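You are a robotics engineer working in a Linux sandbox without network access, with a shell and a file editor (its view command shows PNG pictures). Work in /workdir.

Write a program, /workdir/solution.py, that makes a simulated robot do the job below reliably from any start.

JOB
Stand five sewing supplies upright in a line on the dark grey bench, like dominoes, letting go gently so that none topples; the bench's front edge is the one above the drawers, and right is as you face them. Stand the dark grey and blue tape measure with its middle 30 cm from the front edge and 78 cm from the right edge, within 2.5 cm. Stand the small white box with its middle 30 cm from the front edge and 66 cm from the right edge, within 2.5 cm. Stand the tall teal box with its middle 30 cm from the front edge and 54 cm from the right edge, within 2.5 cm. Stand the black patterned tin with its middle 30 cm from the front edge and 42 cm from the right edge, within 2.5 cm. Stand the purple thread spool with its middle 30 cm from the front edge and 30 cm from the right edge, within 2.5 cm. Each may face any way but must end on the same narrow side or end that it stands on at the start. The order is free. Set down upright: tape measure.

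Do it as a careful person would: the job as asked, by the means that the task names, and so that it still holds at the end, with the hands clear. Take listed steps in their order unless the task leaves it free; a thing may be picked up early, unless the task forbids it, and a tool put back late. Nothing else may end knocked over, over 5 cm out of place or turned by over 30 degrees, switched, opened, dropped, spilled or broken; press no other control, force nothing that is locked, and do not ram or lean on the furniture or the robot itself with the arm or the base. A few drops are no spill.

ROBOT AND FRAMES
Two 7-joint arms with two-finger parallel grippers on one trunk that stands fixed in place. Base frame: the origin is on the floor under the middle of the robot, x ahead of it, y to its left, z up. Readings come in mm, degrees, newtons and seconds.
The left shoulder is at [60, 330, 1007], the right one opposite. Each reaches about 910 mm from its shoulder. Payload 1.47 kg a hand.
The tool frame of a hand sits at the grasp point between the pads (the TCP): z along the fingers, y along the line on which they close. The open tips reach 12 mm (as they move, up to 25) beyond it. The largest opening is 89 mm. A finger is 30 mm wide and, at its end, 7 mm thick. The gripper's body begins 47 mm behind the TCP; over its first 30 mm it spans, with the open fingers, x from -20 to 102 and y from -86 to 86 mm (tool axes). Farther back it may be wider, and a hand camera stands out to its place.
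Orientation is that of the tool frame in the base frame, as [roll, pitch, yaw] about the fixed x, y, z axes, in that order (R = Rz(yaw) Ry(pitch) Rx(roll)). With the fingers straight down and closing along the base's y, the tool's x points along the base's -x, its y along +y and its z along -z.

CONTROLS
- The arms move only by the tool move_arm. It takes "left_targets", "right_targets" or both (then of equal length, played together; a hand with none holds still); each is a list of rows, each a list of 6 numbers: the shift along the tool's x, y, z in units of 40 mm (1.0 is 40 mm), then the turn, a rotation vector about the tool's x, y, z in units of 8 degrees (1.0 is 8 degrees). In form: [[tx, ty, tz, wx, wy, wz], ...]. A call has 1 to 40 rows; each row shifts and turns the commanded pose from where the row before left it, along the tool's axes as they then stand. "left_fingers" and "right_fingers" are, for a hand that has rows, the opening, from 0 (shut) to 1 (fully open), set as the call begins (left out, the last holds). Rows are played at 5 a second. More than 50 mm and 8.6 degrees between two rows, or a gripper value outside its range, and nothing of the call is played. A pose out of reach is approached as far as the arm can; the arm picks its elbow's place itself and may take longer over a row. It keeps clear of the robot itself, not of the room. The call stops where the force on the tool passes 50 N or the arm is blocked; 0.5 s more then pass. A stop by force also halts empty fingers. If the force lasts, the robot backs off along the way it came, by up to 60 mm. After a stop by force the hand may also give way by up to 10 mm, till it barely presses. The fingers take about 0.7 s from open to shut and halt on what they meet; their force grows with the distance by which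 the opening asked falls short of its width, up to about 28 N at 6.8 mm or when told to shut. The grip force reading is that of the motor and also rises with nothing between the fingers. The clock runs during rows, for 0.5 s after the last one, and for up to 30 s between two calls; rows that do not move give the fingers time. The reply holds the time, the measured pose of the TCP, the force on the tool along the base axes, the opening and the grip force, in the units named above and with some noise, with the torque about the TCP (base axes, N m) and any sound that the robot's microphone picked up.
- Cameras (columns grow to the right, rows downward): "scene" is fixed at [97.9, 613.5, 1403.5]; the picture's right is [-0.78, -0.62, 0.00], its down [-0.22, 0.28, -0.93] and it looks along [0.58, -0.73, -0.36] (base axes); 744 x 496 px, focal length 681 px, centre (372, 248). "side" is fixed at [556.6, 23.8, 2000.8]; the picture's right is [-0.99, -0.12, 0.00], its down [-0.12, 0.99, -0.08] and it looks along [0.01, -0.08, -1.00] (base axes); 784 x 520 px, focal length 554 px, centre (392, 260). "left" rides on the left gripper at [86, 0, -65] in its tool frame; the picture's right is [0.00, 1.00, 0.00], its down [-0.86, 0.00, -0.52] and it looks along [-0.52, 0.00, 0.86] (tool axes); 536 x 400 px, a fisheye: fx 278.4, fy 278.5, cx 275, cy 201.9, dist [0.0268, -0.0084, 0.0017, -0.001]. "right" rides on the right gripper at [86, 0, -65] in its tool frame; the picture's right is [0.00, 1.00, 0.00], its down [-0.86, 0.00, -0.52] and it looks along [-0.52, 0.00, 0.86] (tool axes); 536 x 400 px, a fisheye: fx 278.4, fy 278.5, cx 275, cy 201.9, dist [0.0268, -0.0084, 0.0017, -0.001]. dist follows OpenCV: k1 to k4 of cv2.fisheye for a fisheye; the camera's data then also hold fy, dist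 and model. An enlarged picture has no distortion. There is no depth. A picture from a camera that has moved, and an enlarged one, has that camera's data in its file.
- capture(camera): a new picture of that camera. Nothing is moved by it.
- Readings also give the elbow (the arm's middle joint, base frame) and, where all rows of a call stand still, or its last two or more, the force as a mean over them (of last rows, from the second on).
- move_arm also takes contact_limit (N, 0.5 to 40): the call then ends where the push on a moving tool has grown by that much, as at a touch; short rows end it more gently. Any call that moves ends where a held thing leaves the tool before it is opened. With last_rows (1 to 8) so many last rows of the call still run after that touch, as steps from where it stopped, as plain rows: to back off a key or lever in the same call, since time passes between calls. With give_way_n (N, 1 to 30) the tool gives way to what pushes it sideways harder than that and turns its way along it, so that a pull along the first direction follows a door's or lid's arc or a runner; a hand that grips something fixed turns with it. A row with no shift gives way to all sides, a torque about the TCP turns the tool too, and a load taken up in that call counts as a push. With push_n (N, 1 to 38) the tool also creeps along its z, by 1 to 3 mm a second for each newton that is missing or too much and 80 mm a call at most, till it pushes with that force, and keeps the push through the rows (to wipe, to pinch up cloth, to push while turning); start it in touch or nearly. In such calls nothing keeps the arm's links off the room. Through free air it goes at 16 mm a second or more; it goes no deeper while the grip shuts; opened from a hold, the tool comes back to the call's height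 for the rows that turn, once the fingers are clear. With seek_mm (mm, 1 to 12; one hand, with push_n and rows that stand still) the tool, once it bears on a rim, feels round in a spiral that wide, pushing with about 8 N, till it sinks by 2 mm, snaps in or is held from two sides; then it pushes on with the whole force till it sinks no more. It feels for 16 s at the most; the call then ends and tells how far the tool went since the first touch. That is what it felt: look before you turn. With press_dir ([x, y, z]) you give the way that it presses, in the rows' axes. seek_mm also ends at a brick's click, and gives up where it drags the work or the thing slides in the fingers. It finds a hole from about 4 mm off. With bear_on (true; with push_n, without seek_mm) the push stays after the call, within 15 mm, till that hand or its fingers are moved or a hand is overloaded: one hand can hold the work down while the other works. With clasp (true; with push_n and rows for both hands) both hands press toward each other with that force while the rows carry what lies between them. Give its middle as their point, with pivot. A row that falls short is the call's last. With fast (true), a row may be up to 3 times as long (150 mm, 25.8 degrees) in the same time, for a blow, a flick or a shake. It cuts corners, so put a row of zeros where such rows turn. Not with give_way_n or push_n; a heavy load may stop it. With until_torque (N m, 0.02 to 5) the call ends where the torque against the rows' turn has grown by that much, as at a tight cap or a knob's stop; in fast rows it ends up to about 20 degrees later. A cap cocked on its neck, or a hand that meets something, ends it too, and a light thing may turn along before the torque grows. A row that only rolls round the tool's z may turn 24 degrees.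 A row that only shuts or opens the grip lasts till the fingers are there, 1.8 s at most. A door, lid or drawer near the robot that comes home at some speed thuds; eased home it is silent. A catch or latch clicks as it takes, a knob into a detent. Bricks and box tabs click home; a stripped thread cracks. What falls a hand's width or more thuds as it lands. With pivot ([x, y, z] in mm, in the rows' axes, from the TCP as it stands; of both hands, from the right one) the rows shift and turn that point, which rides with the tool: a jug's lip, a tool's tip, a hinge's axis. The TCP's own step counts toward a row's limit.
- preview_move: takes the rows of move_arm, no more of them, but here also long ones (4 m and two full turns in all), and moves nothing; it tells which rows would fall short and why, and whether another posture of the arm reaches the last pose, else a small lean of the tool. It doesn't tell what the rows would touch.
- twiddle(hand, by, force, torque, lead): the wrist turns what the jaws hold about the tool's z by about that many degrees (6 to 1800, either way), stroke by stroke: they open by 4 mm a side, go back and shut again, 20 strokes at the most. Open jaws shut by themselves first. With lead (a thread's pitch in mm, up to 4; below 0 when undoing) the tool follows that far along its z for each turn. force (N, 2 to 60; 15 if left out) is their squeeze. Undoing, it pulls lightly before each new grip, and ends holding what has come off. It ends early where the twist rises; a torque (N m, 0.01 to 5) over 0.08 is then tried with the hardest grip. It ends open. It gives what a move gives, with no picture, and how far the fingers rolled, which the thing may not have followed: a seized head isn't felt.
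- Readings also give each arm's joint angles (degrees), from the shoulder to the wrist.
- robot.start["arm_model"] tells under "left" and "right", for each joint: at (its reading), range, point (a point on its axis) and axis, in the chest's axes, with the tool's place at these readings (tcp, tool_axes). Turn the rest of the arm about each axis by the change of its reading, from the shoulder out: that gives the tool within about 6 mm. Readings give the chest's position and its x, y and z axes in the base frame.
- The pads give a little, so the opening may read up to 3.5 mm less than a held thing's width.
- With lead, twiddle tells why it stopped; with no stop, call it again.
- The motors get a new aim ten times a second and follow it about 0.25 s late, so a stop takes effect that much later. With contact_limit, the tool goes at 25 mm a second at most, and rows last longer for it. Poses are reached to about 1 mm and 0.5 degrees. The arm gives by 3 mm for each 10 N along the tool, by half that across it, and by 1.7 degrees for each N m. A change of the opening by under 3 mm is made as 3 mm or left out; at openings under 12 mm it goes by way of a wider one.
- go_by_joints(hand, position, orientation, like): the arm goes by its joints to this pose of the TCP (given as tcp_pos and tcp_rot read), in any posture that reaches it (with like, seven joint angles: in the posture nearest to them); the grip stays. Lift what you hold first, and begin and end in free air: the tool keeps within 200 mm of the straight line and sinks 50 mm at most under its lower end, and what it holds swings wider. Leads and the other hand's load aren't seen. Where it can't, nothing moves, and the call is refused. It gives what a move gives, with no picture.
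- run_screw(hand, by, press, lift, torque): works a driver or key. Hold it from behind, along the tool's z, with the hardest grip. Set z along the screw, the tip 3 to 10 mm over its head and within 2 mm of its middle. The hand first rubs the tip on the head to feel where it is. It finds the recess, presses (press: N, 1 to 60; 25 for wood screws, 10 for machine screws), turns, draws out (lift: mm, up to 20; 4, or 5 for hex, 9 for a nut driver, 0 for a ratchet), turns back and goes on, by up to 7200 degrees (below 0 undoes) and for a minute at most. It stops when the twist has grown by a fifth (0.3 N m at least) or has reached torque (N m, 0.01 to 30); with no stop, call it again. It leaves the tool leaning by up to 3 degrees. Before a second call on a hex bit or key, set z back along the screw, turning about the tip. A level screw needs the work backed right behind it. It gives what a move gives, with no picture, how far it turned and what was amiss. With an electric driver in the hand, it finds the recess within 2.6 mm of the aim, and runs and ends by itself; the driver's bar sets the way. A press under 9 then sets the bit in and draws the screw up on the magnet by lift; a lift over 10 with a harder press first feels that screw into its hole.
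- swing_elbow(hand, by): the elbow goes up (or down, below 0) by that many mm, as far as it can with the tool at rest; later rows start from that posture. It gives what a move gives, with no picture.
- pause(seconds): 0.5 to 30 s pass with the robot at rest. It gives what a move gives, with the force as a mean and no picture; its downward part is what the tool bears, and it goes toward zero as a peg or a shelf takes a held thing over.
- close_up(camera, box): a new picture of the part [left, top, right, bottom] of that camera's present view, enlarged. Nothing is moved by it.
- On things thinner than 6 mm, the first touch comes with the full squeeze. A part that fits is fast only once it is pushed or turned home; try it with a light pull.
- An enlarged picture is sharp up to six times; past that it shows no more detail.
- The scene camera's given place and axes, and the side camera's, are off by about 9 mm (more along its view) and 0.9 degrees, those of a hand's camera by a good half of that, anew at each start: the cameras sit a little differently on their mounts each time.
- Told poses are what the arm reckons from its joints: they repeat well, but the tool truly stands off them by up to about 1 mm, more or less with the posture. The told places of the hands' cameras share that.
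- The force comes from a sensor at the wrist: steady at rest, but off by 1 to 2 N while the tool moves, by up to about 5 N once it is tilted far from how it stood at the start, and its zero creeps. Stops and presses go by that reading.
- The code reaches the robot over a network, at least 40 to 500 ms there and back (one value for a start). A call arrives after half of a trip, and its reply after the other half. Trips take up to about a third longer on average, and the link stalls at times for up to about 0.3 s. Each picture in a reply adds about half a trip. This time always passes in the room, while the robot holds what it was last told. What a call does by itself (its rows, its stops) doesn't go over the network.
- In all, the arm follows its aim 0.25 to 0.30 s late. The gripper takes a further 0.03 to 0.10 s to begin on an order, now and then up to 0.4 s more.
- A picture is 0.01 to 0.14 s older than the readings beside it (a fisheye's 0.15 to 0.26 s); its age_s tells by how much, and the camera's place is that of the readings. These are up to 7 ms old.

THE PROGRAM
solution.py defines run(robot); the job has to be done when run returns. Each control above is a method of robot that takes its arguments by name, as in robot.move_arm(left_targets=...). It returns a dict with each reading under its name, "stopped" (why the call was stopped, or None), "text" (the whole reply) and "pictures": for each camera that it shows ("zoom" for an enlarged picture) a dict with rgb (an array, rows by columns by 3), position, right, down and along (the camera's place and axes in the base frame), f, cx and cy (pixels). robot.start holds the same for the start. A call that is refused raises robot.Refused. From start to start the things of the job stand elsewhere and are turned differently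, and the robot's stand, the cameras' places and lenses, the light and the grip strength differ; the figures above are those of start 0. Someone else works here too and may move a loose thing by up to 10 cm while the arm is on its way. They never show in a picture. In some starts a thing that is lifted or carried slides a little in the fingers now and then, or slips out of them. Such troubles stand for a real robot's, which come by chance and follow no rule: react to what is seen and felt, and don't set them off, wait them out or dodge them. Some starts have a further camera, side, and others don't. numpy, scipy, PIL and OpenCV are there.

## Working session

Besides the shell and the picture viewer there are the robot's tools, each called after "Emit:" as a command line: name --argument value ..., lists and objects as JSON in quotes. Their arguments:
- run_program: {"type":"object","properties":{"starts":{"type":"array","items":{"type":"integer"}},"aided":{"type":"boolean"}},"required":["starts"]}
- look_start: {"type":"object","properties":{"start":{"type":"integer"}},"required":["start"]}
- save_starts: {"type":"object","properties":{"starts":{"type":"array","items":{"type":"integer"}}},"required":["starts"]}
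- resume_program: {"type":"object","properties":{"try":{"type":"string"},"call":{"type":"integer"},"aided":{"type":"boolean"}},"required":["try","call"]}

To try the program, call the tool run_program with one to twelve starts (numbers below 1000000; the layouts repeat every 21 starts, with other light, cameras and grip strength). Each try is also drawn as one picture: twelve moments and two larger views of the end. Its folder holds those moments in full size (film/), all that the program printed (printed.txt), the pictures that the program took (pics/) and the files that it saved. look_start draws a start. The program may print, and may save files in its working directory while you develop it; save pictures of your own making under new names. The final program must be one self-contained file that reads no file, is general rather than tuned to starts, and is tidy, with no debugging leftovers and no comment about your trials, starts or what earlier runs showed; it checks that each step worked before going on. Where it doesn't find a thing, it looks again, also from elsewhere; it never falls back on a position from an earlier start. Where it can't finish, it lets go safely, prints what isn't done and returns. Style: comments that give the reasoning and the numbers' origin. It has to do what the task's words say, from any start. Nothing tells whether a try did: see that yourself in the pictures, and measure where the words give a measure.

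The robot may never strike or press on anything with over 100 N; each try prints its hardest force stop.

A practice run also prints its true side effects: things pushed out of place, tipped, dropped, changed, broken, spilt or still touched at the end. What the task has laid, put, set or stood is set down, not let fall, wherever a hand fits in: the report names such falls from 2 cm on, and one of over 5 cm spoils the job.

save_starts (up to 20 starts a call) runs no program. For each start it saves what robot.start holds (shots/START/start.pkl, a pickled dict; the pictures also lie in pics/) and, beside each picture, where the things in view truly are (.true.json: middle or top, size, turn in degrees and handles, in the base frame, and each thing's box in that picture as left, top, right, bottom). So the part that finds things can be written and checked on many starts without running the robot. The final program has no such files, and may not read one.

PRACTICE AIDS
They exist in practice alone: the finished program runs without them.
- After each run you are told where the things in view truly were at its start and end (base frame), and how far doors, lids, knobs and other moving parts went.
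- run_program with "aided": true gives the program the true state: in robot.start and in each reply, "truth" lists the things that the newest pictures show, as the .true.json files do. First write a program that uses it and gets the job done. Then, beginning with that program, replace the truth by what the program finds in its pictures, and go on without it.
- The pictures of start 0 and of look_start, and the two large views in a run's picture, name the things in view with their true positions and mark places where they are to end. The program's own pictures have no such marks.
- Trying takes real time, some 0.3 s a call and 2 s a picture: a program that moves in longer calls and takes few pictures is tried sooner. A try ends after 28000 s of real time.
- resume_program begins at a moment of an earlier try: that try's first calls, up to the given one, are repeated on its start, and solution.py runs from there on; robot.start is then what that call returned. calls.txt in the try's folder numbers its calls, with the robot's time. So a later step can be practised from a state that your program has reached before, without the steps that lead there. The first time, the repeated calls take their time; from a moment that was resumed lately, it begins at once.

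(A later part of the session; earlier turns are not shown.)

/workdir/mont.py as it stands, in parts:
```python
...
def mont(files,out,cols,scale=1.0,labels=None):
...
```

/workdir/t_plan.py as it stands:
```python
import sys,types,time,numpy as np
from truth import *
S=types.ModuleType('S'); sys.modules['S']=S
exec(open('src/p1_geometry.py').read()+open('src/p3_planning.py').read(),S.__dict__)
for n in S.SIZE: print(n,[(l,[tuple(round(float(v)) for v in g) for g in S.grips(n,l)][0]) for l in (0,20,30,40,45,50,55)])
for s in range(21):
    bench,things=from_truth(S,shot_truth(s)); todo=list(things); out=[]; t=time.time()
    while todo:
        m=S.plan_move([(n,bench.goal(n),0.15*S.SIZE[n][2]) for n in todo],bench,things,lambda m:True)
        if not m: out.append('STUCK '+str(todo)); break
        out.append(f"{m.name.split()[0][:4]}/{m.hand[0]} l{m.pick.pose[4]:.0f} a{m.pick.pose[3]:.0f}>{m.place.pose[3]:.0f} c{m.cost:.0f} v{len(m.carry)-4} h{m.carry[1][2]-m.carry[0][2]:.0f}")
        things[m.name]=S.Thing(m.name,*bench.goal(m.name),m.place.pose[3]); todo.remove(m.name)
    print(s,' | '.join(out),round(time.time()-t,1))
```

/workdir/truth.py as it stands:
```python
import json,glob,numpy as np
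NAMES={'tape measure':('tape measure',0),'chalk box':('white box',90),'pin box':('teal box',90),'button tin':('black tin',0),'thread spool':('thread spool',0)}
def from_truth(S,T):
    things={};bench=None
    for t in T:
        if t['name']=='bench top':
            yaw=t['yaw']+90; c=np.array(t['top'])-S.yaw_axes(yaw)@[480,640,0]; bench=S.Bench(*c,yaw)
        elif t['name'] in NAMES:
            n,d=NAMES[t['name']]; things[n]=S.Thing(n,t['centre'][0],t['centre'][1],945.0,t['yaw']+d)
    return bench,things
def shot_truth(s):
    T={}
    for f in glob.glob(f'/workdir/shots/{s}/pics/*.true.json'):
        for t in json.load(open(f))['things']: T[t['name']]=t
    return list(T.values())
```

Emit:
run_program --starts '[1,9]' --aided true

```text
start 1: the program ran to its end; ended at 255 s after 141 calls; force stops 0; side effects: none; picture: runs/007_start1/film.png
truly, at the start (base frame, mm): tape measure middle [710.0, 280.0, 978.0], turned 0.0 degrees; bench top top [1010.0, 140.0, 945.0], turned -90.0 degrees; chalk box middle [727.0, 154.0, 970.0], turned 0.0 degrees; pin box middle [690.0, 46.0, 1012.0], turned -90.0 degrees; button tin middle [670.0, -120.0, 1000.0], turned -90.0 degrees; thread spool middle [828.0, -397.0, 966.0], turned -94.0 degrees
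truly, at the end (base frame, mm): tape measure middle [830.0, 279.0, 978.0], turned 0.0 degrees; bench top top [1010.0, 140.0, 945.0], turned -90.0 degrees; chalk box middle [829.0, 159.0, 970.0], turned 90.0 degrees; pin box middle [830.0, 38.0, 1012.0], turned -90.0 degrees; button tin middle [831.0, -79.0, 1000.0], turned -180.0 degrees; thread spool middle [831.0, -201.0, 966.0], turned -100.0 degrees
truly, parts that move: right bench drawer slides from 0 (shut) to 340 (open) mm: 0 at the start, 0 to 0 on the way, 0 at the end; left bench drawer slides from 0 (shut) to 340 (open) mm: 0 at the start, 0 to 0 on the way, 0 at the end; knurled clamp knob turns from 0 (shut) to 1584 (open) degrees: 0 at the start, 0 to 0 on the way, 0 at the end; clamp bracket slides from -2 (shut) to 0 (open) mm: 0 at the start, 0 to 0 on the way, 0 at the end; clamp washer slides from 0 (shut) to 6 (open) mm: 0 at the start, 0 to 0 on the way, 0 at the end
41.6] w=60.0 g=22.9 F=[0.5, 0.3, -0.2] T=[-0.03, 0.08, 0.05] elb=1183.9 | [670.0, -120.0, 1000.0] yaw -90.0 tilt 0 [945.0, 1055.0]
  lift    t=195.4 tcp=[670.1, -120.0, 1056.1] w=60.0 g=22.8 F=[0.3, 0.3, -1.9] T=[-0.03, 0.04, 0.03] elb=1184.9 | [670.0, -120.0, 1015.0] yaw -90.0 tilt 0 [960.0, 1070.0]
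  carry   t=201.0 tcp=[829.6, -79.1, 1056.4] w=60.0 g=22.7 F=[0.6, -0.5, -2.1] T=[0.06, 0.05, 0.07] elb=1124.0 | [829.0, -79.0, 1015.0] yaw -180.0 tilt 0 [959.0, 1070.0]
  lower   t=206.7 tcp=[830.6, -78.7, 1041.8] w=60.0 g=22.3 F=[-0.1, -0.8, 0.0] T=[0.04, -0.04, 0.08] elb=1120.1 | [831.0, -79.0, 1000.0] yaw -180.0 tilt 0 [945.0, 1055.0] stopped in row 18 (right hand): the force on the tool changed by as much as was asked; the commanded pose now lies on the row's line, as far along as 
  open    t=208.3 tcp=[830.7, -78.8, 1041.9] w=73.6 g=0.1 F=[0.4, -0.7, 0.2] T=[0.09, 0.05, 0.09] elb=1120.1 | [831.0, -79.0, 1000.0] yaw -180.0 tilt 0 [945.0, 1055.0]
  away    t=211.3 tcp=[754.5, -80.2, 1130.5] w=73.6 g=0.1 F=[0.7, -0.3, -0.1] T=[0.05, 0.06, 0.04] elb=1184.0 | [831.0, -79.0, 1000.0] yaw -180.0 tilt 0 [945.0, 1055.0]
teal box left lean 50.0 az 0>0 cost 46 vias 0 lift 14
  down    t=230.4 tcp=[663.8, 45.3, 1061.4] w=83.6 g=0.1 F=[0.2, -2.1, -0.6] T=[0.19, -0.07, 0.22] elb=1284.0 | [690.0, 46.0, 1012.0] yaw -90.0 tilt 0 [945.0, 1080.0]
  shut    t=232.9 tcp=[663.7, 45.5, 1061.4] w=60.0 g=22.8 F=[0.3, -2.3, -0.2] T=[0.21, -0.01, 0.25] elb=1283.9 | [690.0, 45.0, 1012.0] yaw -90.0 tilt 0 [945.0, 1080.0]
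  lift    t=234.9 tcp=[663.8, 45.5, 1074.9] w=60.0 g=23.6 F=[0.4, -2.1, -1.6] T=[0.19, 0.0, 0.23] elb=1285.2 | [690.0, 45.0, 1026.0] yaw -90.0 tilt 0 [959.0, 1094.0]
  carry   t=238.7 tcp=[803.9, 38.9, 1076.1] w=60.0 g=23.2 F=[0.2, -1.8, -1.4] T=[0.18, 0.0, 0.2] elb=1206.9 | [830.0, 38.0, 1027.0] yaw -90.0 tilt 0 [960.0, 1095.0]
  lower   t=244.6 tcp=[803.0, 38.5, 1061.1] w=60.0 g=23.3 F=[0.7, -2.4, 0.5] T=[0.21, 0.02, 0.27] elb=1206.9 | [830.0, 38.0, 1012.0] yaw -90.0 tilt 0 [945.0, 1080.0] stopped in row 19 (left hand): the force on the tool changed by as much as was asked; the commanded pose now lies on the row's line, as far along as t
  open    t=246.2 tcp=[803.0, 38.5, 1061.0] w=74.4 g=0.1 F=[0.3, -2.0, 0.0] T=[0.19, 0.01, 0.22] elb=1206.0 | [830.0, 38.0, 1012.0] yaw -90.0 tilt 0 [945.0, 1080.0]
  away    t=249.0 tcp=[722.6, 39.9, 1130.1] w=74.4 g=0.1 F=[0.4, -1.8, -0.7] T=[0.17, -0.05, 0.19] elb=1265.1 | [830.0, 38.0, 1012.0] yaw -90.0 tilt 0 [945.0, 1080.0]

start 9: the program ran to its end; ended at 201 s after 137 calls; force stops 0; side effects: none; picture: runs/007_start9/film.png
truly, at the start (base frame, mm): tape measure middle [700.0, -233.0, 978.0], turned -45.0 degrees; bench top top [813.0, -544.0, 945.0], turned -135.0 degrees; chalk box middle [622.0, -297.0, 970.0], turned -45.0 degrees; pin box middle [518.0, -350.0, 1012.0], turned -135.0 degrees; button tin middle [389.0, -488.0, 1000.0], turned -135.0 degrees; thread spool middle [262.0, -507.0, 966.0], turned -1.0 degrees
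truly, at the end (base frame, mm): tape measure middle [784.0, -318.0, 978.0], turned -45.0 degrees; bench top top [813.0, -544.0, 945.0], turned -135.0 degrees; chalk box middle [699.0, -403.0, 970.0], turned -145.0 degrees; pin box middle [616.0, -488.0, 1012.0], turned -135.0 degrees; button tin middle [531.0, -571.0, 1000.0], turned 135.0 degrees; thread spool middle [444.0, -656.0, 966.0], turned 94.0 degrees; right bench drawer middle [411.0, -543.0, 847.0], slid to 0.0 (shut 0.0, open 340.0)
truly, parts that move: right bench drawer slides from 0 (shut) to 340 (open) mm: 0 at the start, 0 to 0 on the way, 0 at the end; knurled clamp knob turns from 0 (shut) to 1584 (open) degrees: 0 at the start, 0 to 0 on the way, 0 at the end; clamp bracket slides from -2 (shut) to 0 (open) mm: 0 at the start, 0 to 0 on the way, 0 at the end; left bench drawer slides from 0 (shut) to 340 (open) mm: 0 at the start, 0 to 0 on the way, 0 at the end
-0.6, 0.2, -0.4] T=[-0.01, -0.06, -0.03] elb=1293.0 | [621.0, -295.0, 970.0] yaw -44.0 tilt 0 [945.0, 995.0]
  lift    t=153.3 tcp=[620.5, -297.1, 992.0] w=49.0 g=27.2 F=[-0.5, 1.0, -1.7] T=[-0.1, -0.09, -0.07] elb=1294.0 | [621.0, -296.0, 984.0] yaw -45.0 tilt 0 [959.0, 1009.0]
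  carry   t=159.3 tcp=[698.6, -401.9, 991.8] w=49.0 g=27.6 F=[0.1, 0.6, -1.5] T=[-0.1, 0.0, -0.02] elb=1245.0 | [699.0, -403.0, 984.0] yaw -144.0 tilt 0 [958.0, 1009.0]
  lower   t=163.8 tcp=[699.1, -402.7, 978.2] w=49.0 g=27.1 F=[-0.2, 0.7, 0.3] T=[-0.12, -0.01, -0.01] elb=1242.2 | [699.0, -403.0, 970.0] yaw -144.0 tilt 0 [945.0, 995.0] stopped in row 18 (right hand): the force on the tool changed by as much as was asked; the commanded pose now lies on the row's line, as far along as 
  open    t=165.4 tcp=[699.1, -402.7, 978.2] w=63.5 g=0.1 F=[-0.5, 0.5, 0.1] T=[-0.07, -0.06, 0.01] elb=1242.2 | [699.0, -403.0, 970.0] yaw -145.0 tilt 0 [945.0, 995.0]
  away    t=169.0 tcp=[659.0, -344.1, 1129.8] w=63.5 g=0.0 F=[-0.2, 0.5, -0.1] T=[-0.06, -0.03, 0.0] elb=1272.0 | [699.0, -403.0, 970.0] yaw -145.0 tilt 0 [945.0, 995.0]
thread spool right lean 25.0 az -141>-45 cost 33 vias 0 lift 14
  down    t=180.2 tcp=[261.6, -506.7, 978.2] w=51.7 g=0.2 F=[-0.2, 0.0, -0.2] T=[0.0, -0.01, 0.01] elb=1230.9 | [262.0, -507.0, 966.0] yaw -1.0 tilt 0 [945.0, 988.0]
  shut    t=182.1 tcp=[261.7, -506.6, 978.3] w=27.4 g=28.3 F=[-0.1, 0.2, -0.1] T=[-0.02, 0.0, 0.01] elb=1230.9 | [262.0, -506.0, 967.0] yaw -2.0 tilt 0 [945.0, 988.0]
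  lift    t=183.6 tcp=[261.6, -506.3, 992.5] w=27.4 g=27.7 F=[0.3, 0.1, -0.3] T=[-0.01, 0.06, -0.01] elb=1231.9 | [262.0, -506.0, 981.0] yaw -2.0 tilt 0 [959.0, 1002.0]
  carry   t=189.4 tcp=[445.1, -656.6, 992.1] w=27.4 g=27.9 F=[0.3, 0.8, -0.1] T=[-0.11, 0.05, -0.04] elb=1140.8 | [444.0, -656.0, 980.0] yaw 94.0 tilt 1 [958.0, 1002.0]
  lower   t=193.9 tcp=[445.2, -657.0, 978.7] w=27.4 g=28.3 F=[-0.3, 0.6, 0.3] T=[-0.1, -0.03, -0.02] elb=1138.9 | [444.0, -656.0, 967.0] yaw 94.0 tilt 1 [945.0, 988.0] stopped in row 18 (right hand): the force on the tool changed by as much as was asked; the commanded pose now lies on the row's line, as far along as 
  open    t=195.3 tcp=[444.8, -657.2, 978.4] w=42.2 g=0.0 F=[-0.2, 0.9, -0.5] T=[-0.13, -0.04, -0.03] elb=1137.9 | [444.0, -656.0, 966.0] yaw 94.0 tilt 0 [945.0, 988.0]
  away    t=198.9 tcp=[394.9, -607.9, 1129.7] w=42.2 g=0.1 F=[0.1, 0.8, -0.2] T=[-0.11, 0.0, -0.04] elb=1176.0 | [444.0, -656.0, 966.0] yaw 94.0 tilt 0 [945.0, 988.0]
```

```bash
cd /workdir; cat >> src/aided_job.py <<'E'
import builtins
_f=open('out.txt','w')
def print(*a): builtins.print(*a,file=_f,flush=True)
E
cat src/p1_geometry.py src/p3_planning.py src/p4_motion.py src/aided_job.py > solution.py
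```

```text
(no output)
```

Emit:
run_program --starts '[2,4,5,7,13,16,17,19]' --aided true

```text
start 2: the program ran to its end; ended at 216 s after 139 calls; force stops 0; side effects: none; picture: runs/008_start2/film.png
truly, at the start (base frame, mm): tape measure middle [710.0, 230.0, 978.0], turned 0.0 degrees; bench top top [1010.0, 90.0, 945.0], turned -90.0 degrees; chalk box middle [689.0, 126.0, 970.0], turned 0.0 degrees; pin box middle [658.0, -18.0, 1012.0], turned -90.0 degrees; button tin middle [670.0, -170.0, 1000.0], turned -90.0 degrees; thread spool middle [796.0, -408.0, 966.0], turned -36.0 degrees
truly, at the end (base frame, mm): tape measure middle [830.0, 229.0, 978.0], turned 0.0 degrees; bench top top [1010.0, 90.0, 945.0], turned -90.0 degrees; chalk box middle [830.0, 111.0, 970.0], turned 90.0 degrees; pin box middle [830.0, -9.0, 1012.0], turned -90.0 degrees; button tin middle [830.0, -129.0, 1000.0], turned -180.0 degrees; thread spool middle [830.0, -250.0, 966.0], turned -41.0 degrees
truly, parts that move: right bench drawer slides from 0 (shut) to 340 (open) mm: 0 at the start, 0 to 0 on the way, 0 at the end; left bench drawer slides from 0 (shut) to 340 (open) mm: 0 at the start, 0 to 0 on the way, 0 at the end; knurled clamp knob turns from 0 (shut) to 1584 (open) degrees: 0 at the start, 0 to 0 on the way, 0 at the end; clamp bracket slides from -2 (shut) to 0 (open) mm: 0 at the start, 0 to 0 on the way, 0 at the end; single stitch key slides from 0 (shut) to 2 (open) mm: -0 at the start, -0 to -0 on the way, -0 at the end

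start 4: the program ran to its end; ended at 236 s after 139 calls; force stops 0; side effects: none; picture: runs/008_start4/film.png
truly, at the start (base frame, mm): tape measure middle [610.0, 330.0, 978.0], turned 0.0 degrees; bench top top [910.0, 190.0, 945.0], turned -90.0 degrees; chalk box middle [592.0, 206.0, 970.0], turned 0.0 degrees; pin box middle [533.0, 87.0, 1012.0], turned -90.0 degrees; button tin middle [570.0, -70.0, 1000.0], turned -90.0 degrees; thread spool middle [496.0, -8.0, 966.0], turned -91.0 degrees; right bench drawer middle [625.0, -94.0, 847.0], slid to 0.0 (shut 0.0, open 340.0)
truly, at the end (base frame, mm): tape measure middle [730.0, 332.0, 978.0], turned 0.0 degrees; bench top top [910.0, 190.0, 945.0], turned -90.0 degrees; chalk box middle [730.0, 210.0, 970.0], turned 90.0 degrees; pin box middle [730.0, 88.0, 1012.0], turned -90.0 degrees; button tin middle [732.0, -29.0, 1000.0], turned 180.0 degrees; thread spool middle [729.0, -150.0, 966.0], turned -119.0 degrees; terry wiping pad middle [750.0, 590.0, 956.0]; hex key middle [750.0, 450.0, 947.0], turned -80.0 degrees
truly, parts that move: right bench drawer slides from 0 (shut) to 340 (open) mm: 0 at the start, 0 to 0 on the way, 0 at the end; knurled clamp knob turns from 0 (shut) to 1584 (open) degrees: 0 at the start, 0 to 0 on the way, 0 at the end; left bench drawer slides from 0 (shut) to 340 (open) mm: 0 at the start, 0 to 0 on the way, 0 at the end; clamp bracket slides from -2 (shut) to 0 (open) mm: 0 at the start, 0 to 0 on the way, 0 at the end; clamp washer slides from 0 (shut) to 6 (open) mm: 0 at the start, 0 to 0 on the way, 0 at the end; single stitch key slides from 0 (shut) to 2 (open) mm: -0 at the start, -0 to -0 on the way, -0 at the end

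start 5: the program ran to its end; ended at 254 s after 139 calls; force stops 0; side effects: none; picture: runs/008_start5/film.png
truly, at the start (base frame, mm): tape measure middle [610.0, 330.0, 978.0], turned 0.0 degrees; bench top top [910.0, 190.0, 945.0], turned -90.0 degrees; chalk box middle [618.0, 159.0, 970.0], turned 0.0 degrees; pin box middle [567.0, 48.0, 1012.0], turned -90.0 degrees; button tin middle [570.0, -70.0, 1000.0], turned -90.0 degrees; thread spool middle [491.0, -146.0, 966.0], turned -40.0 degrees
truly, at the end (base frame, mm): tape measure middle [731.0, 331.0, 978.0], turned 0.0 degrees; bench top top [910.0, 190.0, 945.0], turned -90.0 degrees; chalk box middle [723.0, 210.0, 970.0], turned 90.0 degrees; pin box middle [719.0, 88.0, 1012.0], turned -90.0 degrees; button tin middle [727.0, -30.0, 1000.0], turned 180.0 degrees; thread spool middle [731.0, -150.0, 966.0], turned -41.0 degrees; terry wiping pad middle [750.0, 590.0, 956.0]; hex key middle [750.0, 450.0, 947.0], turned -80.0 degrees
truly, parts that move: right bench drawer slides from 0 (shut) to 340 (open) mm: 0 at the start, 0 to 0 on the way, 0 at the end; knurled clamp knob turns from 0 (shut) to 1584 (open) degrees: 0 at the start, 0 to 0 on the way, 0 at the end; left bench drawer slides from 0 (shut) to 340 (open) mm: 0 at the start, 0 to 0 on the way, 0 at the end; clamp bracket slides from -2 (shut) to 0 (open) mm: 0 at the start, 0 to 0 on the way, 0 at the end; single stitch key slides from 0 (shut) to 2 (open) mm: -0 at the start, -0 to -0 on the way, -0 at the end

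start 7: the program ran to its end; ended at 284 s after 139 calls; force stops 0; side effects: none; picture: runs/008_start7/film.png
truly, at the start (base frame, mm): tape measure middle [610.0, 230.0, 978.0], turned 0.0 degrees; bench top top [910.0, 90.0, 945.0], turned -90.0 degrees; chalk box middle [594.0, 152.0, 970.0], turned 0.0 degrees; pin box middle [544.0, -9.0, 1012.0], turned -90.0 degrees; button tin middle [570.0, -170.0, 1000.0], turned -90.0 degrees; thread spool middle [575.0, -510.0, 966.0], turned -157.0 degrees
truly, at the end (base frame, mm): tape measure middle [719.0, 230.0, 978.0], turned 0.0 degrees; bench top top [910.0, 90.0, 945.0], turned -90.0 degrees; chalk box middle [730.0, 110.0, 970.0], turned 90.0 degrees; pin box middle [730.0, -10.0, 1012.0], turned -90.0 degrees; button tin middle [731.0, -129.0, 1000.0], turned -180.0 degrees; thread spool middle [730.0, -248.0, 966.0], turned -160.0 degrees; terry wiping pad middle [750.0, 490.0, 956.0]
truly, parts that move: right bench drawer slides from 0 (shut) to 340 (open) mm: 0 at the start, 0 to 0 on the way, 0 at the end; knurled clamp knob turns from 0 (shut) to 1584 (open) degrees: 0 at the start, 0 to 0 on the way, 0 at the end; clamp bracket slides from -2 (shut) to 0 (open) mm: 0 at the start, 0 to 0 on the way, 0 at the end; left bench drawer slides from 0 (shut) to 340 (open) mm: 0 at the start, 0 to 0 on the way, 0 at the end

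start 13: the program ran to its end; ended at 262 s after 140 calls; force stops 0; side effects: none; picture: runs/008_start13/film.png
truly, at the start (base frame, mm): tape measure middle [710.0, 330.0, 978.0], turned 0.0 degrees; bench top top [1010.0, 190.0, 945.0], turned -90.0 degrees; chalk box middle [718.0, 236.0, 970.0], turned 0.0 degrees; pin box middle [689.0, 116.0, 1012.0], turned -90.0 degrees; button tin middle [670.0, -70.0, 1000.0], turned -90.0 degrees; thread spool middle [558.0, -378.0, 966.0], turned -33.0 degrees
truly, at the end (base frame, mm): tape measure middle [830.0, 330.0, 978.0], turned 0.0 degrees; bench top top [1010.0, 190.0, 945.0], turned -90.0 degrees; chalk box middle [831.0, 211.0, 970.0], turned 90.0 degrees; pin box middle [831.0, 90.0, 1012.0], turned -90.0 degrees; button tin middle [828.0, -31.0, 1000.0], turned -169.0 degrees; thread spool middle [829.0, -147.0, 966.0], turned -41.0 degrees
truly, parts that move: right bench drawer slides from 0 (shut) to 340 (open) mm: 0 at the start, 0 to 0 on the way, 0 at the end; left bench drawer slides from 0 (shut) to 340 (open) mm: 0 at the start, 0 to 0 on the way, 0 at the end; knurled clamp knob turns from 0 (shut) to 1584 (open) degrees: 0 at the start, 0 to 0 on the way, 0 at the end; clamp bracket slides from -2 (shut) to 0 (open) mm: 0 at the start, 0 to 0 on the way, 0 at the end; clamp washer slides from 0 (shut) to 6 (open) mm: 0 at the start, 0 to 0 on the way, 0 at the end

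start 16: the program ran to its end; ended at 224 s after 158 calls; force stops 0; side effects: none; picture: runs/008_start16/film.png
truly, at the start (base frame, mm): tape measure middle [664.0, -269.0, 978.0], turned -45.0 degrees; bench top top [778.0, -580.0, 945.0], turned -135.0 degrees; chalk box middle [601.0, -313.0, 970.0], turned -45.0 degrees; pin box middle [477.0, -379.0, 1012.0], turned -135.0 degrees; button tin middle [354.0, -523.0, 1000.0], turned -135.0 degrees; thread spool middle [197.0, -560.0, 966.0], turned -161.0 degrees
truly, at the end (base frame, mm): tape measure middle [751.0, -353.0, 978.0], turned -45.0 degrees; bench top top [778.0, -580.0, 945.0], turned -135.0 degrees; chalk box middle [665.0, -436.0, 970.0], turned -135.0 degrees; pin box middle [581.0, -523.0, 1012.0], turned -135.0 degrees; button tin middle [496.0, -606.0, 1000.0], turned 135.0 degrees; thread spool middle [411.0, -693.0, 966.0], turned 115.0 degrees; right bench drawer middle [375.0, -579.0, 847.0], slid to 0.0 (shut 0.0, open 340.0)
truly, parts that move: right bench drawer slides from 0 (shut) to 340 (open) mm: 0 at the start, 0 to 0 on the way, 0 at the end; knurled clamp knob turns from 0 (shut) to 1584 (open) degrees: 0 at the start, 0 to 0 on the way, 0 at the end; clamp bracket slides from -2 (shut) to 0 (open) mm: 0 at the start, 0 to 0 on the way, 0 at the end; left bench drawer slides from 0 (shut) to 340 (open) mm: 0 at the start, 0 to 0 on the way, 0 at the end

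start 17: the program ran to its end; ended at 221 s after 139 calls; force stops 0; side effects: none; picture: runs/008_start17/film.png
truly, at the start (base frame, mm): tape measure middle [660.0, 330.0, 978.0], turned 0.0 degrees; bench top top [960.0, 190.0, 945.0], turned -90.0 degrees; chalk box middle [629.0, 209.0, 970.0], turned 0.0 degrees; pin box middle [607.0, 49.0, 1012.0], turned -90.0 degrees; button tin middle [620.0, -70.0, 1000.0], turned -90.0 degrees; thread spool middle [544.0, -48.0, 966.0], turned -171.0 degrees
truly, at the end (base frame, mm): tape measure middle [780.0, 330.0, 978.0], turned 0.0 degrees; bench top top [960.0, 190.0, 945.0], turned -90.0 degrees; chalk box middle [781.0, 210.0, 970.0], turned 90.0 degrees; pin box middle [781.0, 91.0, 1012.0], turned -90.0 degrees; button tin middle [779.0, -29.0, 1000.0], turned -180.0 degrees; thread spool middle [780.0, -151.0, 966.0], turned -180.0 degrees
truly, parts that move: right bench drawer slides from 0 (shut) to 340 (open) mm: 0 at the start, 0 to 0 on the way, 0 at the end; knurled clamp knob turns from 0 (shut) to 1584 (open) degrees: 0 at the start, 0 to 0 on the way, 0 at the end; left bench drawer slides from 0 (shut) to 340 (open) mm: 0 at the start, 0 to 0 on the way, 0 at the end; clamp bracket slides from -2 (shut) to 0 (open) mm: 0 at the start, 0 to 0 on the way, 0 at the end

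start 19: the program ran to its end; ended at 226 s after 140 calls; force stops 0; side effects: none; picture: runs/008_start19/film.png
truly, at the start (base frame, mm): tape measure middle [610.0, 280.0, 978.0], turned 0.0 degrees; bench top top [910.0, 140.0, 945.0], turned -90.0 degrees; chalk box middle [607.0, 135.0, 970.0], turned 0.0 degrees; pin box middle [570.0, 20.0, 1012.0], turned -90.0 degrees; button tin middle [570.0, -120.0, 1000.0], turned -90.0 degrees; thread spool middle [460.0, -313.0, 966.0], turned 48.0 degrees; right bench drawer middle [625.0, -144.0, 847.0], slid to 0.0 (shut 0.0, open 340.0)
truly, at the end (base frame, mm): tape measure middle [730.0, 281.0, 978.0], turned 0.0 degrees; bench top top [910.0, 140.0, 945.0], turned -90.0 degrees; chalk box middle [723.0, 160.0, 970.0], turned 90.0 degrees; pin box middle [731.0, 39.0, 1012.0], turned -90.0 degrees; button tin middle [732.0, -79.0, 1000.0], turned 180.0 degrees; thread spool middle [730.0, -201.0, 966.0], turned 99.0 degrees; terry wiping pad middle [750.0, 540.0, 956.0]
truly, parts that move: right bench drawer slides from 0 (shut) to 340 (open) mm: 0 at the start, 0 to 0 on the way, 0 at the end; knurled clamp knob turns from 0 (shut) to 1584 (open) degrees: 0 at the start, 0 to 0 on the way, 0 at the end; clamp bracket slides from -2 (shut) to 0 (open) mm: 0 at the start, 0 to 0 on the way, 0 at the end; left bench drawer slides from 0 (shut) to 340 (open) mm: 0 at the start, 0 to 0 on the way, 0 at the end; clamp washer slides from 0 (shut) to 6 (open) mm: 0 at the start, 0 to 0 on the way, 0 at the end
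```

```bash
cd /workdir; grep -H -E "MOVED|STUCK|refused" runs/008*/out.txt; for s in 5 7; do echo == $s; grep -vE "^  (down|away)" runs/008_start$s/out.txt | sed -E 's/T=\[[^]]*\] elb=[0-9.]* //; s/: the force on the tool changed.*//' | cut -c1-200; done | head -62; grep -E "^  (lower|carry|lift)" runs/008_start16/out.txt | sed -E 's/T=\[[^]]*\] elb=[0-9.]* //; s/: the force on the tool changed.*//' | grep -v "lower.*stopped" | cut -c1-260
```

```text
== 5
tape measure left lean 25.0 az 0>0 cost 13 vias 0 lift 14
  shut    t=79.5 tcp=[609.9, 331.3, 987.0] w=32.0 g=27.8 F=[0.3, -0.8, 0.7] | [610.0, 331.0, 978.0] yaw 0.0 tilt 0 [945.0, 1012.0]
  lift    t=81.8 tcp=[610.1, 331.9, 1000.9] w=32.0 g=28.1 F=[0.0, -0.3, -2.9] | [610.0, 332.0, 992.0] yaw 0.0 tilt 1 [959.0, 1026.0]
  carry   t=85.3 tcp=[729.8, 331.5, 1000.3] w=32.0 g=27.6 F=[-0.2, -0.2, -2.5] | [730.0, 332.0, 992.0] yaw 0.0 tilt 1 [958.0, 1026.0]
  lower   t=91.5 tcp=[730.4, 331.5, 986.8] w=32.0 g=28.1 F=[0.3, 0.1, -1.1] | [731.0, 331.0, 978.0] yaw 0.0 tilt 1 [945.0, 1012.0] stopped in row 18 (left hand)
  open    t=93.3 tcp=[730.3, 331.4, 986.7] w=45.4 g=0.0 F=[0.0, -0.3, 0.1] | [731.0, 331.0, 978.0] yaw 0.0 tilt 1 [945.0, 1012.0]
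white box left lean 25.0 az -90>0 cost 20 vias 0 lift 14
  shut    t=116.9 tcp=[617.3, 159.4, 978.1] w=49.3 g=27.4 F=[0.1, 0.0, 0.2] | [617.0, 159.0, 970.0] yaw 0.0 tilt 0 [945.0, 995.0]
  lift    t=119.2 tcp=[617.0, 159.0, 991.4] w=49.3 g=27.2 F=[0.1, -0.2, -1.0] | [617.0, 159.0, 983.0] yaw 0.0 tilt 0 [958.0, 1008.0]
  carry   t=124.9 tcp=[729.9, 210.3, 991.2] w=49.3 g=27.9 F=[-0.2, -0.3, 0.1] | [723.0, 210.0, 970.0] yaw 90.0 tilt 0 [945.0, 995.0]
  lower   t=128.4 tcp=[729.9, 210.4, 991.2] w=49.3 g=27.3 F=[0.1, -0.1, 0.8] | [723.0, 210.0, 970.0] yaw 90.0 tilt 0 [945.0, 995.0] stopped in row 5 (left hand)
  open    t=130.1 tcp=[729.9, 210.4, 991.2] w=63.7 g=0.1 F=[0.2, -0.2, 0.2] | [723.0, 210.0, 970.0] yaw 90.0 tilt 0 [945.0, 995.0]
black tin right lean 25.0 az 90>-0 cost 27 vias 1 lift 14
  shut    t=158.1 tcp=[571.8, -69.5, 1027.8] w=60.2 g=27.6 F=[0.4, 0.2, 0.0] | [572.0, -70.0, 1000.0] yaw -91.0 tilt 0 [945.0, 1055.0]
  lift    t=160.4 tcp=[572.4, -69.2, 1041.6] w=60.2 g=27.7 F=[0.2, 0.3, -2.5] | [573.0, -70.0, 1014.0] yaw -90.0 tilt 0 [959.0, 1069.0]
  carry   t=166.1 tcp=[732.0, -29.9, 1042.9] w=60.2 g=27.1 F=[-0.5, 0.7, 2.0] | [727.0, -30.0, 1000.0] yaw 180.0 tilt 0 [945.0, 1055.0]
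  lower   t=169.7 tcp=[732.0, -30.0, 1042.9] w=60.2 g=27.6 F=[-0.5, 0.5, 1.2] | [727.0, -30.0, 1000.0] yaw 180.0 tilt 0 [945.0, 1055.0] stopped in row 5 (right hand)
  open    t=171.5 tcp=[732.0, -30.0, 1042.9] w=73.6 g=0.1 F=[-0.4, 0.2, 0.3] | [727.0, -30.0, 1000.0] yaw 180.0 tilt 0 [945.0, 1055.0]
thread spool right lean 25.0 az 0>0 cost 24 vias 0 lift 14
  shut    t=191.5 tcp=[491.8, -145.6, 978.5] w=27.2 g=27.7 F=[-0.1, 0.1, 0.1] | [491.0, -146.0, 967.0] yaw -40.0 tilt 0 [945.0, 988.0]
  lift    t=193.8 tcp=[491.9, -146.0, 992.5] w=27.2 g=28.5 F=[-0.1, 0.1, -0.1] | [491.0, -146.0, 981.0] yaw -40.0 tilt 0 [959.0, 1002.0]
  carry   t=199.9 tcp=[731.1, -149.7, 991.7] w=27.2 g=28.2 F=[-0.3, 0.2, 0.0] | [731.0, -150.0, 980.0] yaw -41.0 tilt 0 [958.0, 1001.0]
  lower   t=206.1 tcp=[731.7, -150.0, 978.6] w=27.2 g=28.1 F=[-0.1, 0.0, 0.8] | [731.0, -150.0, 967.0] yaw -41.0 tilt 0 [945.0, 988.0] stopped in row 18 (right hand)
  open    t=207.9 tcp=[731.7, -150.0, 978.6] w=41.6 g=0.0 F=[-0.3, 0.0, 0.1] | [731.0, -150.0, 966.0] yaw -41.0 tilt 0 [945.0, 988.0]
teal box left lean 25.0 az 0>-0 cost 24 vias 0 lift 14
  shut    t=233.3 tcp=[566.5, 46.2, 1054.8] w=60.2 g=27.6 F=[0.3, -0.2, 0.4] | [567.0, 46.0, 1012.0] yaw -90.0 tilt 0 [945.0, 1080.0]
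  lift    t=235.5 tcp=[566.6, 46.3, 1069.5] w=60.2 g=27.9 F=[0.1, -0.4, -1.1] | [567.0, 46.0, 1027.0] yaw -90.0 tilt 0 [960.0, 1095.0]
  carry   t=240.0 tcp=[729.0, 88.1, 1069.3] w=60.2 g=27.8 F=[-0.1, -0.4, 0.4] | [719.0, 88.0, 1013.0] yaw -90.0 tilt 0 [945.0, 1080.0]
  lower   t=243.6 tcp=[728.7, 88.1, 1069.3] w=60.2 g=27.4 F=[0.3, 0.0, 0.9] | [719.0, 88.0, 1012.0] yaw -90.0 tilt 0 [945.0, 1080.0] stopped in row 5 (left hand)
  open    t=245.3 tcp=[728.7, 88.1, 1069.3] w=74.2 g=0.0 F=[-0.2, -0.3, 0.4] | [719.0, 88.0, 1012.0] yaw -90.0 tilt 0 [945.0, 1080.0]
== 7
white box left lean 25.0 az -90>-0 cost 18 vias 0 lift 14
  shut    t=88.8 tcp=[593.5, 152.2, 977.9] w=49.1 g=21.7 F=[0.5, 0.1, 0.9] | [594.0, 152.0, 970.0] yaw 0.0 tilt 0 [945.0, 995.0]
  lift    t=91.4 tcp=[593.7, 152.0, 991.9] w=49.1 g=21.9 F=[0.4, 0.2, -0.3] | [594.0, 152.0, 984.0] yaw 0.0 tilt 0 [959.0, 1009.0]
  carry   t=97.3 tcp=[729.2, 109.4, 991.4] w=49.1 g=22.0 F=[-1.5, 0.1, -2.2] | [730.0, 109.0, 984.0] yaw 90.0 tilt 0 [958.0, 1009.0]
  lower   t=104.1 tcp=[729.9, 110.1, 978.0] w=49.1 g=21.6 F=[-0.9, 0.4, -0.2] | [730.0, 110.0, 970.0] yaw 90.0 tilt 0 [945.0, 995.0] stopped in row 17 (left hand)
  open    t=106.0 tcp=[729.8, 110.2, 978.1] w=63.6 g=0.1 F=[-1.5, 0.5, -0.8] | [730.0, 110.0, 970.0] yaw 90.0 tilt 0 [945.0, 995.0]
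tape measure left lean 25.0 az 0>-0 cost 13 vias 0 lift 14
  shut    t=129.9 tcp=[609.5, 230.2, 986.6] w=32.0 g=21.7 F=[-0.5, 0.2, -0.9] | [610.0, 230.0, 978.0] yaw 0.0 tilt 1 [945.0, 1012.0]
  lift    t=132.5 tcp=[609.7, 230.1, 1000.5] w=32.0 g=22.2 F=[-1.2, 0.6, -3.6] | [610.0, 230.0, 992.0] yaw 0.0 tilt 1 [959.0, 1026.0]
  carry   t=136.2 tcp=[728.9, 229.8, 1001.3] w=32.0 g=22.2 F=[-2.5, 0.2, 1.9] | [719.0, 230.0, 978.0] yaw 0.0 tilt 0 [945.0, 1012.0]
  lower   t=140.6 tcp=[728.9, 229.8, 1001.3] w=32.0 g=22.2 F=[-1.4, 0.4, 0.0] | [719.0, 230.0, 978.0] yaw 0.0 tilt 1 [945.0, 1012.0] stopped in row 5 (left hand)
  open    t=142.5 tcp=[729.3, 230.2, 1001.0] w=45.6 g=0.0 F=[-1.4, 0.6, -0.8] | [719.0, 230.0, 978.0] yaw 0.0 tilt 1 [945.0, 1012.0]
thread spool right lean 25.0 az 3>0 cost 26 vias 0 lift 14
  shut    t=169.4 tcp=[576.5, -509.5, 978.6] w=27.2 g=21.5 F=[0.2, -0.5, -0.9] | [575.0, -509.0, 967.0] yaw -157.0 tilt 1 [945.0, 988.0]
  lift    t=172.0 tcp=[576.5, -509.9, 992.8] w=27.2 g=22.4 F=[0.3, -0.4, -1.2] | [575.0, -510.0, 981.0] yaw -157.0 tilt 1 [959.0, 1003.0]
  carry   t=179.4 tcp=[730.6, -249.7, 992.3] w=27.2 g=21.9 F=[0.2, -0.2, -0.9] | [729.0, -249.0, 980.0] yaw -160.0 tilt 1 [959.0, 1002.0]
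  lower   t=186.4 tcp=[730.6, -249.3, 978.7] w=27.2 g=21.7 F=[0.1, -0.4, -0.1] | [729.0, -248.0, 967.0] yaw -160.0 tilt 1 [945.0, 988.0] stopped in row 18 (right hand)
  open    t=188.3 tcp=[730.7, -249.4, 978.7] w=42.0 g=0.0 F=[0.0, -0.2, -0.7] | [730.0, -248.0, 966.0] yaw -160.0 tilt 0 [945.0, 988.0]
black tin right lean 25.0 az 90>0 cost 23 vias 0 lift 14
  shut    t=211.1 tcp=[571.0, -170.4, 1028.5] w=60.1 g=22.2 F=[0.1, -0.2, 0.2] | [571.0, -170.0, 1000.0] yaw -90.0 tilt 0 [945.0, 1055.0]
  lift    t=213.7 tcp=[570.8, -169.8, 1043.0] w=60.1 g=22.0 F=[0.5, 0.3, -1.8] | [571.0, -169.0, 1014.0] yaw -90.0 tilt 0 [959.0, 1069.0]
  carry   t=219.7 tcp=[731.1, -129.9, 1042.9] w=60.1 g=21.9 F=[0.3, -0.7, -2.4] | [731.0, -129.0, 1014.0] yaw -180.0 tilt 1 [958.0, 1070.0]
  lower   t=226.7 tcp=[731.1, -129.3, 1029.0] w=60.1 g=22.2 F=[0.4, 0.0, -0.8] | [731.0, -129.0, 1000.0] yaw -180.0 tilt 0 [945.0, 1055.0] stopped in row 18 (right hand)
  open    t=228.5 tcp=[731.3, -129.3, 1029.0] w=73.6 g=0.0 F=[-0.2, -0.6, -0.4] | [731.0, -129.0, 1000.0] yaw -180.0 tilt 0 [945.0, 1055.0]
teal box left lean 30.0 az 0>0 cost 28 vias 0 lift 14
  shut    t=257.1 tcp=[541.8, -8.7, 1059.2] w=60.1 g=22.0 F=[-1.5, 0.0, -0.8] | [544.0, -9.0, 1012.0] yaw -90.0 tilt 0 [945.0, 1080.0]
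  lift    t=259.7 tcp=[541.9, -8.4, 1072.9] w=60.1 g=21.8 F=[-1.6, 0.4, -2.3] | [544.0, -9.0, 1026.0] yaw -90.0 tilt 0 [959.0, 1094.0]
  carry   t=264.8 tcp=[727.6, -9.8, 1072.4] w=60.1 g=22.1 F=[-1.5, 0.4, -2.5] | [730.0, -10.0, 1026.0] yaw -90.0 tilt 0 [958.0, 1094.0]
  lower   t=271.7 tcp=[728.2, -9.5, 1059.2] w=60.1 g=21.7 F=[-1.2, 0.4, -0.4] | [730.0, -10.0, 1013.0] yaw -90.0 tilt 0 [945.0, 1080.0] stopped in row 17 (left hand)
  open    t=273.6 tcp=[728.1, -9.5, 1059.0] w=73.2 g=0.1 F=[-1.3, 0.1, -0.6] | [730.0, -10.0, 1012.0] yaw -90.0 tilt 0 [945.0, 1080.0]
  lift    t=71.3 tcp=[601.5, -312.8, 991.0] w=49.2 g=27.7 F=[-0.4, -0.4, -1.9] | [602.0, -313.0, 984.0] yaw -45.0 tilt 0 [959.0, 1009.0]
  carry   t=78.5 tcp=[665.2, -438.3, 991.2] w=49.2 g=27.5 F=[-0.3, -0.9, -1.4] | [665.0, -437.0, 985.0] yaw -135.0 tilt 0 [959.0, 1010.0]
  lift    t=103.0 tcp=[664.0, -269.0, 1001.6] w=31.8 g=28.1 F=[0.2, -1.5, -2.2] | [665.0, -269.0, 993.0] yaw -45.0 tilt 1 [959.0, 1027.0]
  carry   t=106.3 tcp=[750.1, -354.0, 1001.2] w=31.8 g=27.9 F=[-0.3, -1.7, -2.3] | [751.0, -354.0, 993.0] yaw -45.0 tilt 1 [959.0, 1026.0]
  lift    t=131.9 tcp=[354.6, -521.9, 1043.2] w=59.9 g=28.5 F=[-0.6, 0.1, -2.3] | [354.0, -523.0, 1015.0] yaw -135.0 tilt 0 [960.0, 1070.0]
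  carry   t=137.3 tcp=[495.8, -607.4, 1042.6] w=59.9 g=27.3 F=[-0.2, -1.4, -1.4] | [496.0, -606.0, 1014.0] yaw 135.0 tilt 0 [959.0, 1070.0]
  lift    t=159.4 tcp=[477.6, -378.7, 1067.7] w=59.9 g=27.4 F=[-0.1, -1.5, -0.4] | [478.0, -378.0, 1027.0] yaw -135.0 tilt 0 [960.0, 1095.0]
  carry   t=163.8 tcp=[580.2, -523.1, 1068.5] w=59.9 g=28.5 F=[-0.8, -1.0, 2.3] | [569.0, -511.0, 1013.0] yaw -135.0 tilt 0 [945.0, 1080.0]
  lift    t=181.3 tcp=[569.2, -510.6, 1069.0] w=59.9 g=28.1 F=[0.3, -1.0, -0.8] | [570.0, -510.0, 1027.0] yaw -135.0 tilt 0 [959.0, 1094.0]
  carry   t=182.3 tcp=[579.9, -524.5, 1068.9] w=59.9 g=27.7 F=[0.1, -1.0, -0.7] | [581.0, -524.0, 1027.0] yaw -135.0 tilt 0 [959.0, 1094.0]
  lift    t=205.7 tcp=[196.9, -559.6, 992.2] w=27.4 g=27.8 F=[-0.1, 0.1, -0.7] | [197.0, -560.0, 980.0] yaw -161.0 tilt 1 [958.0, 1001.0]
  carry   t=211.7 tcp=[410.1, -693.2, 992.2] w=27.4 g=28.4 F=[0.2, -0.9, 0.4] | [411.0, -693.0, 980.0] yaw 115.0 tilt 1 [959.0, 1002.0]
```

```bash
cd /workdir
cat > data.py <<'E'
import pickle,cv2,glob,numpy as np
def load(run):
    L=pickle.load(open(f'/workdir/runs/{run}/log.pkl','rb'))
    for e in L: e['pic']['rgb']=cv2.imdecode(e['png'],1)
    return L
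RUNS=[p.split('/')[-2] for p in sorted(glob.glob('/workdir/runs/00[7-9]*/log.pkl'))]
E
python3 -c "
from data import *; from mont import mont
ims=[];lab=[]
for r in ('008_start7','008_start16'):
    for e in load(r):
        if e['tag'] in('first','survey') and e['camera'] in('left','right'): ims.append(e['pic']['rgb'][...,::-1]); lab.append(e['camera'])
mont(ims,'viz/a.png',4,0.85,lab)
"
```

```text
(no output)
```

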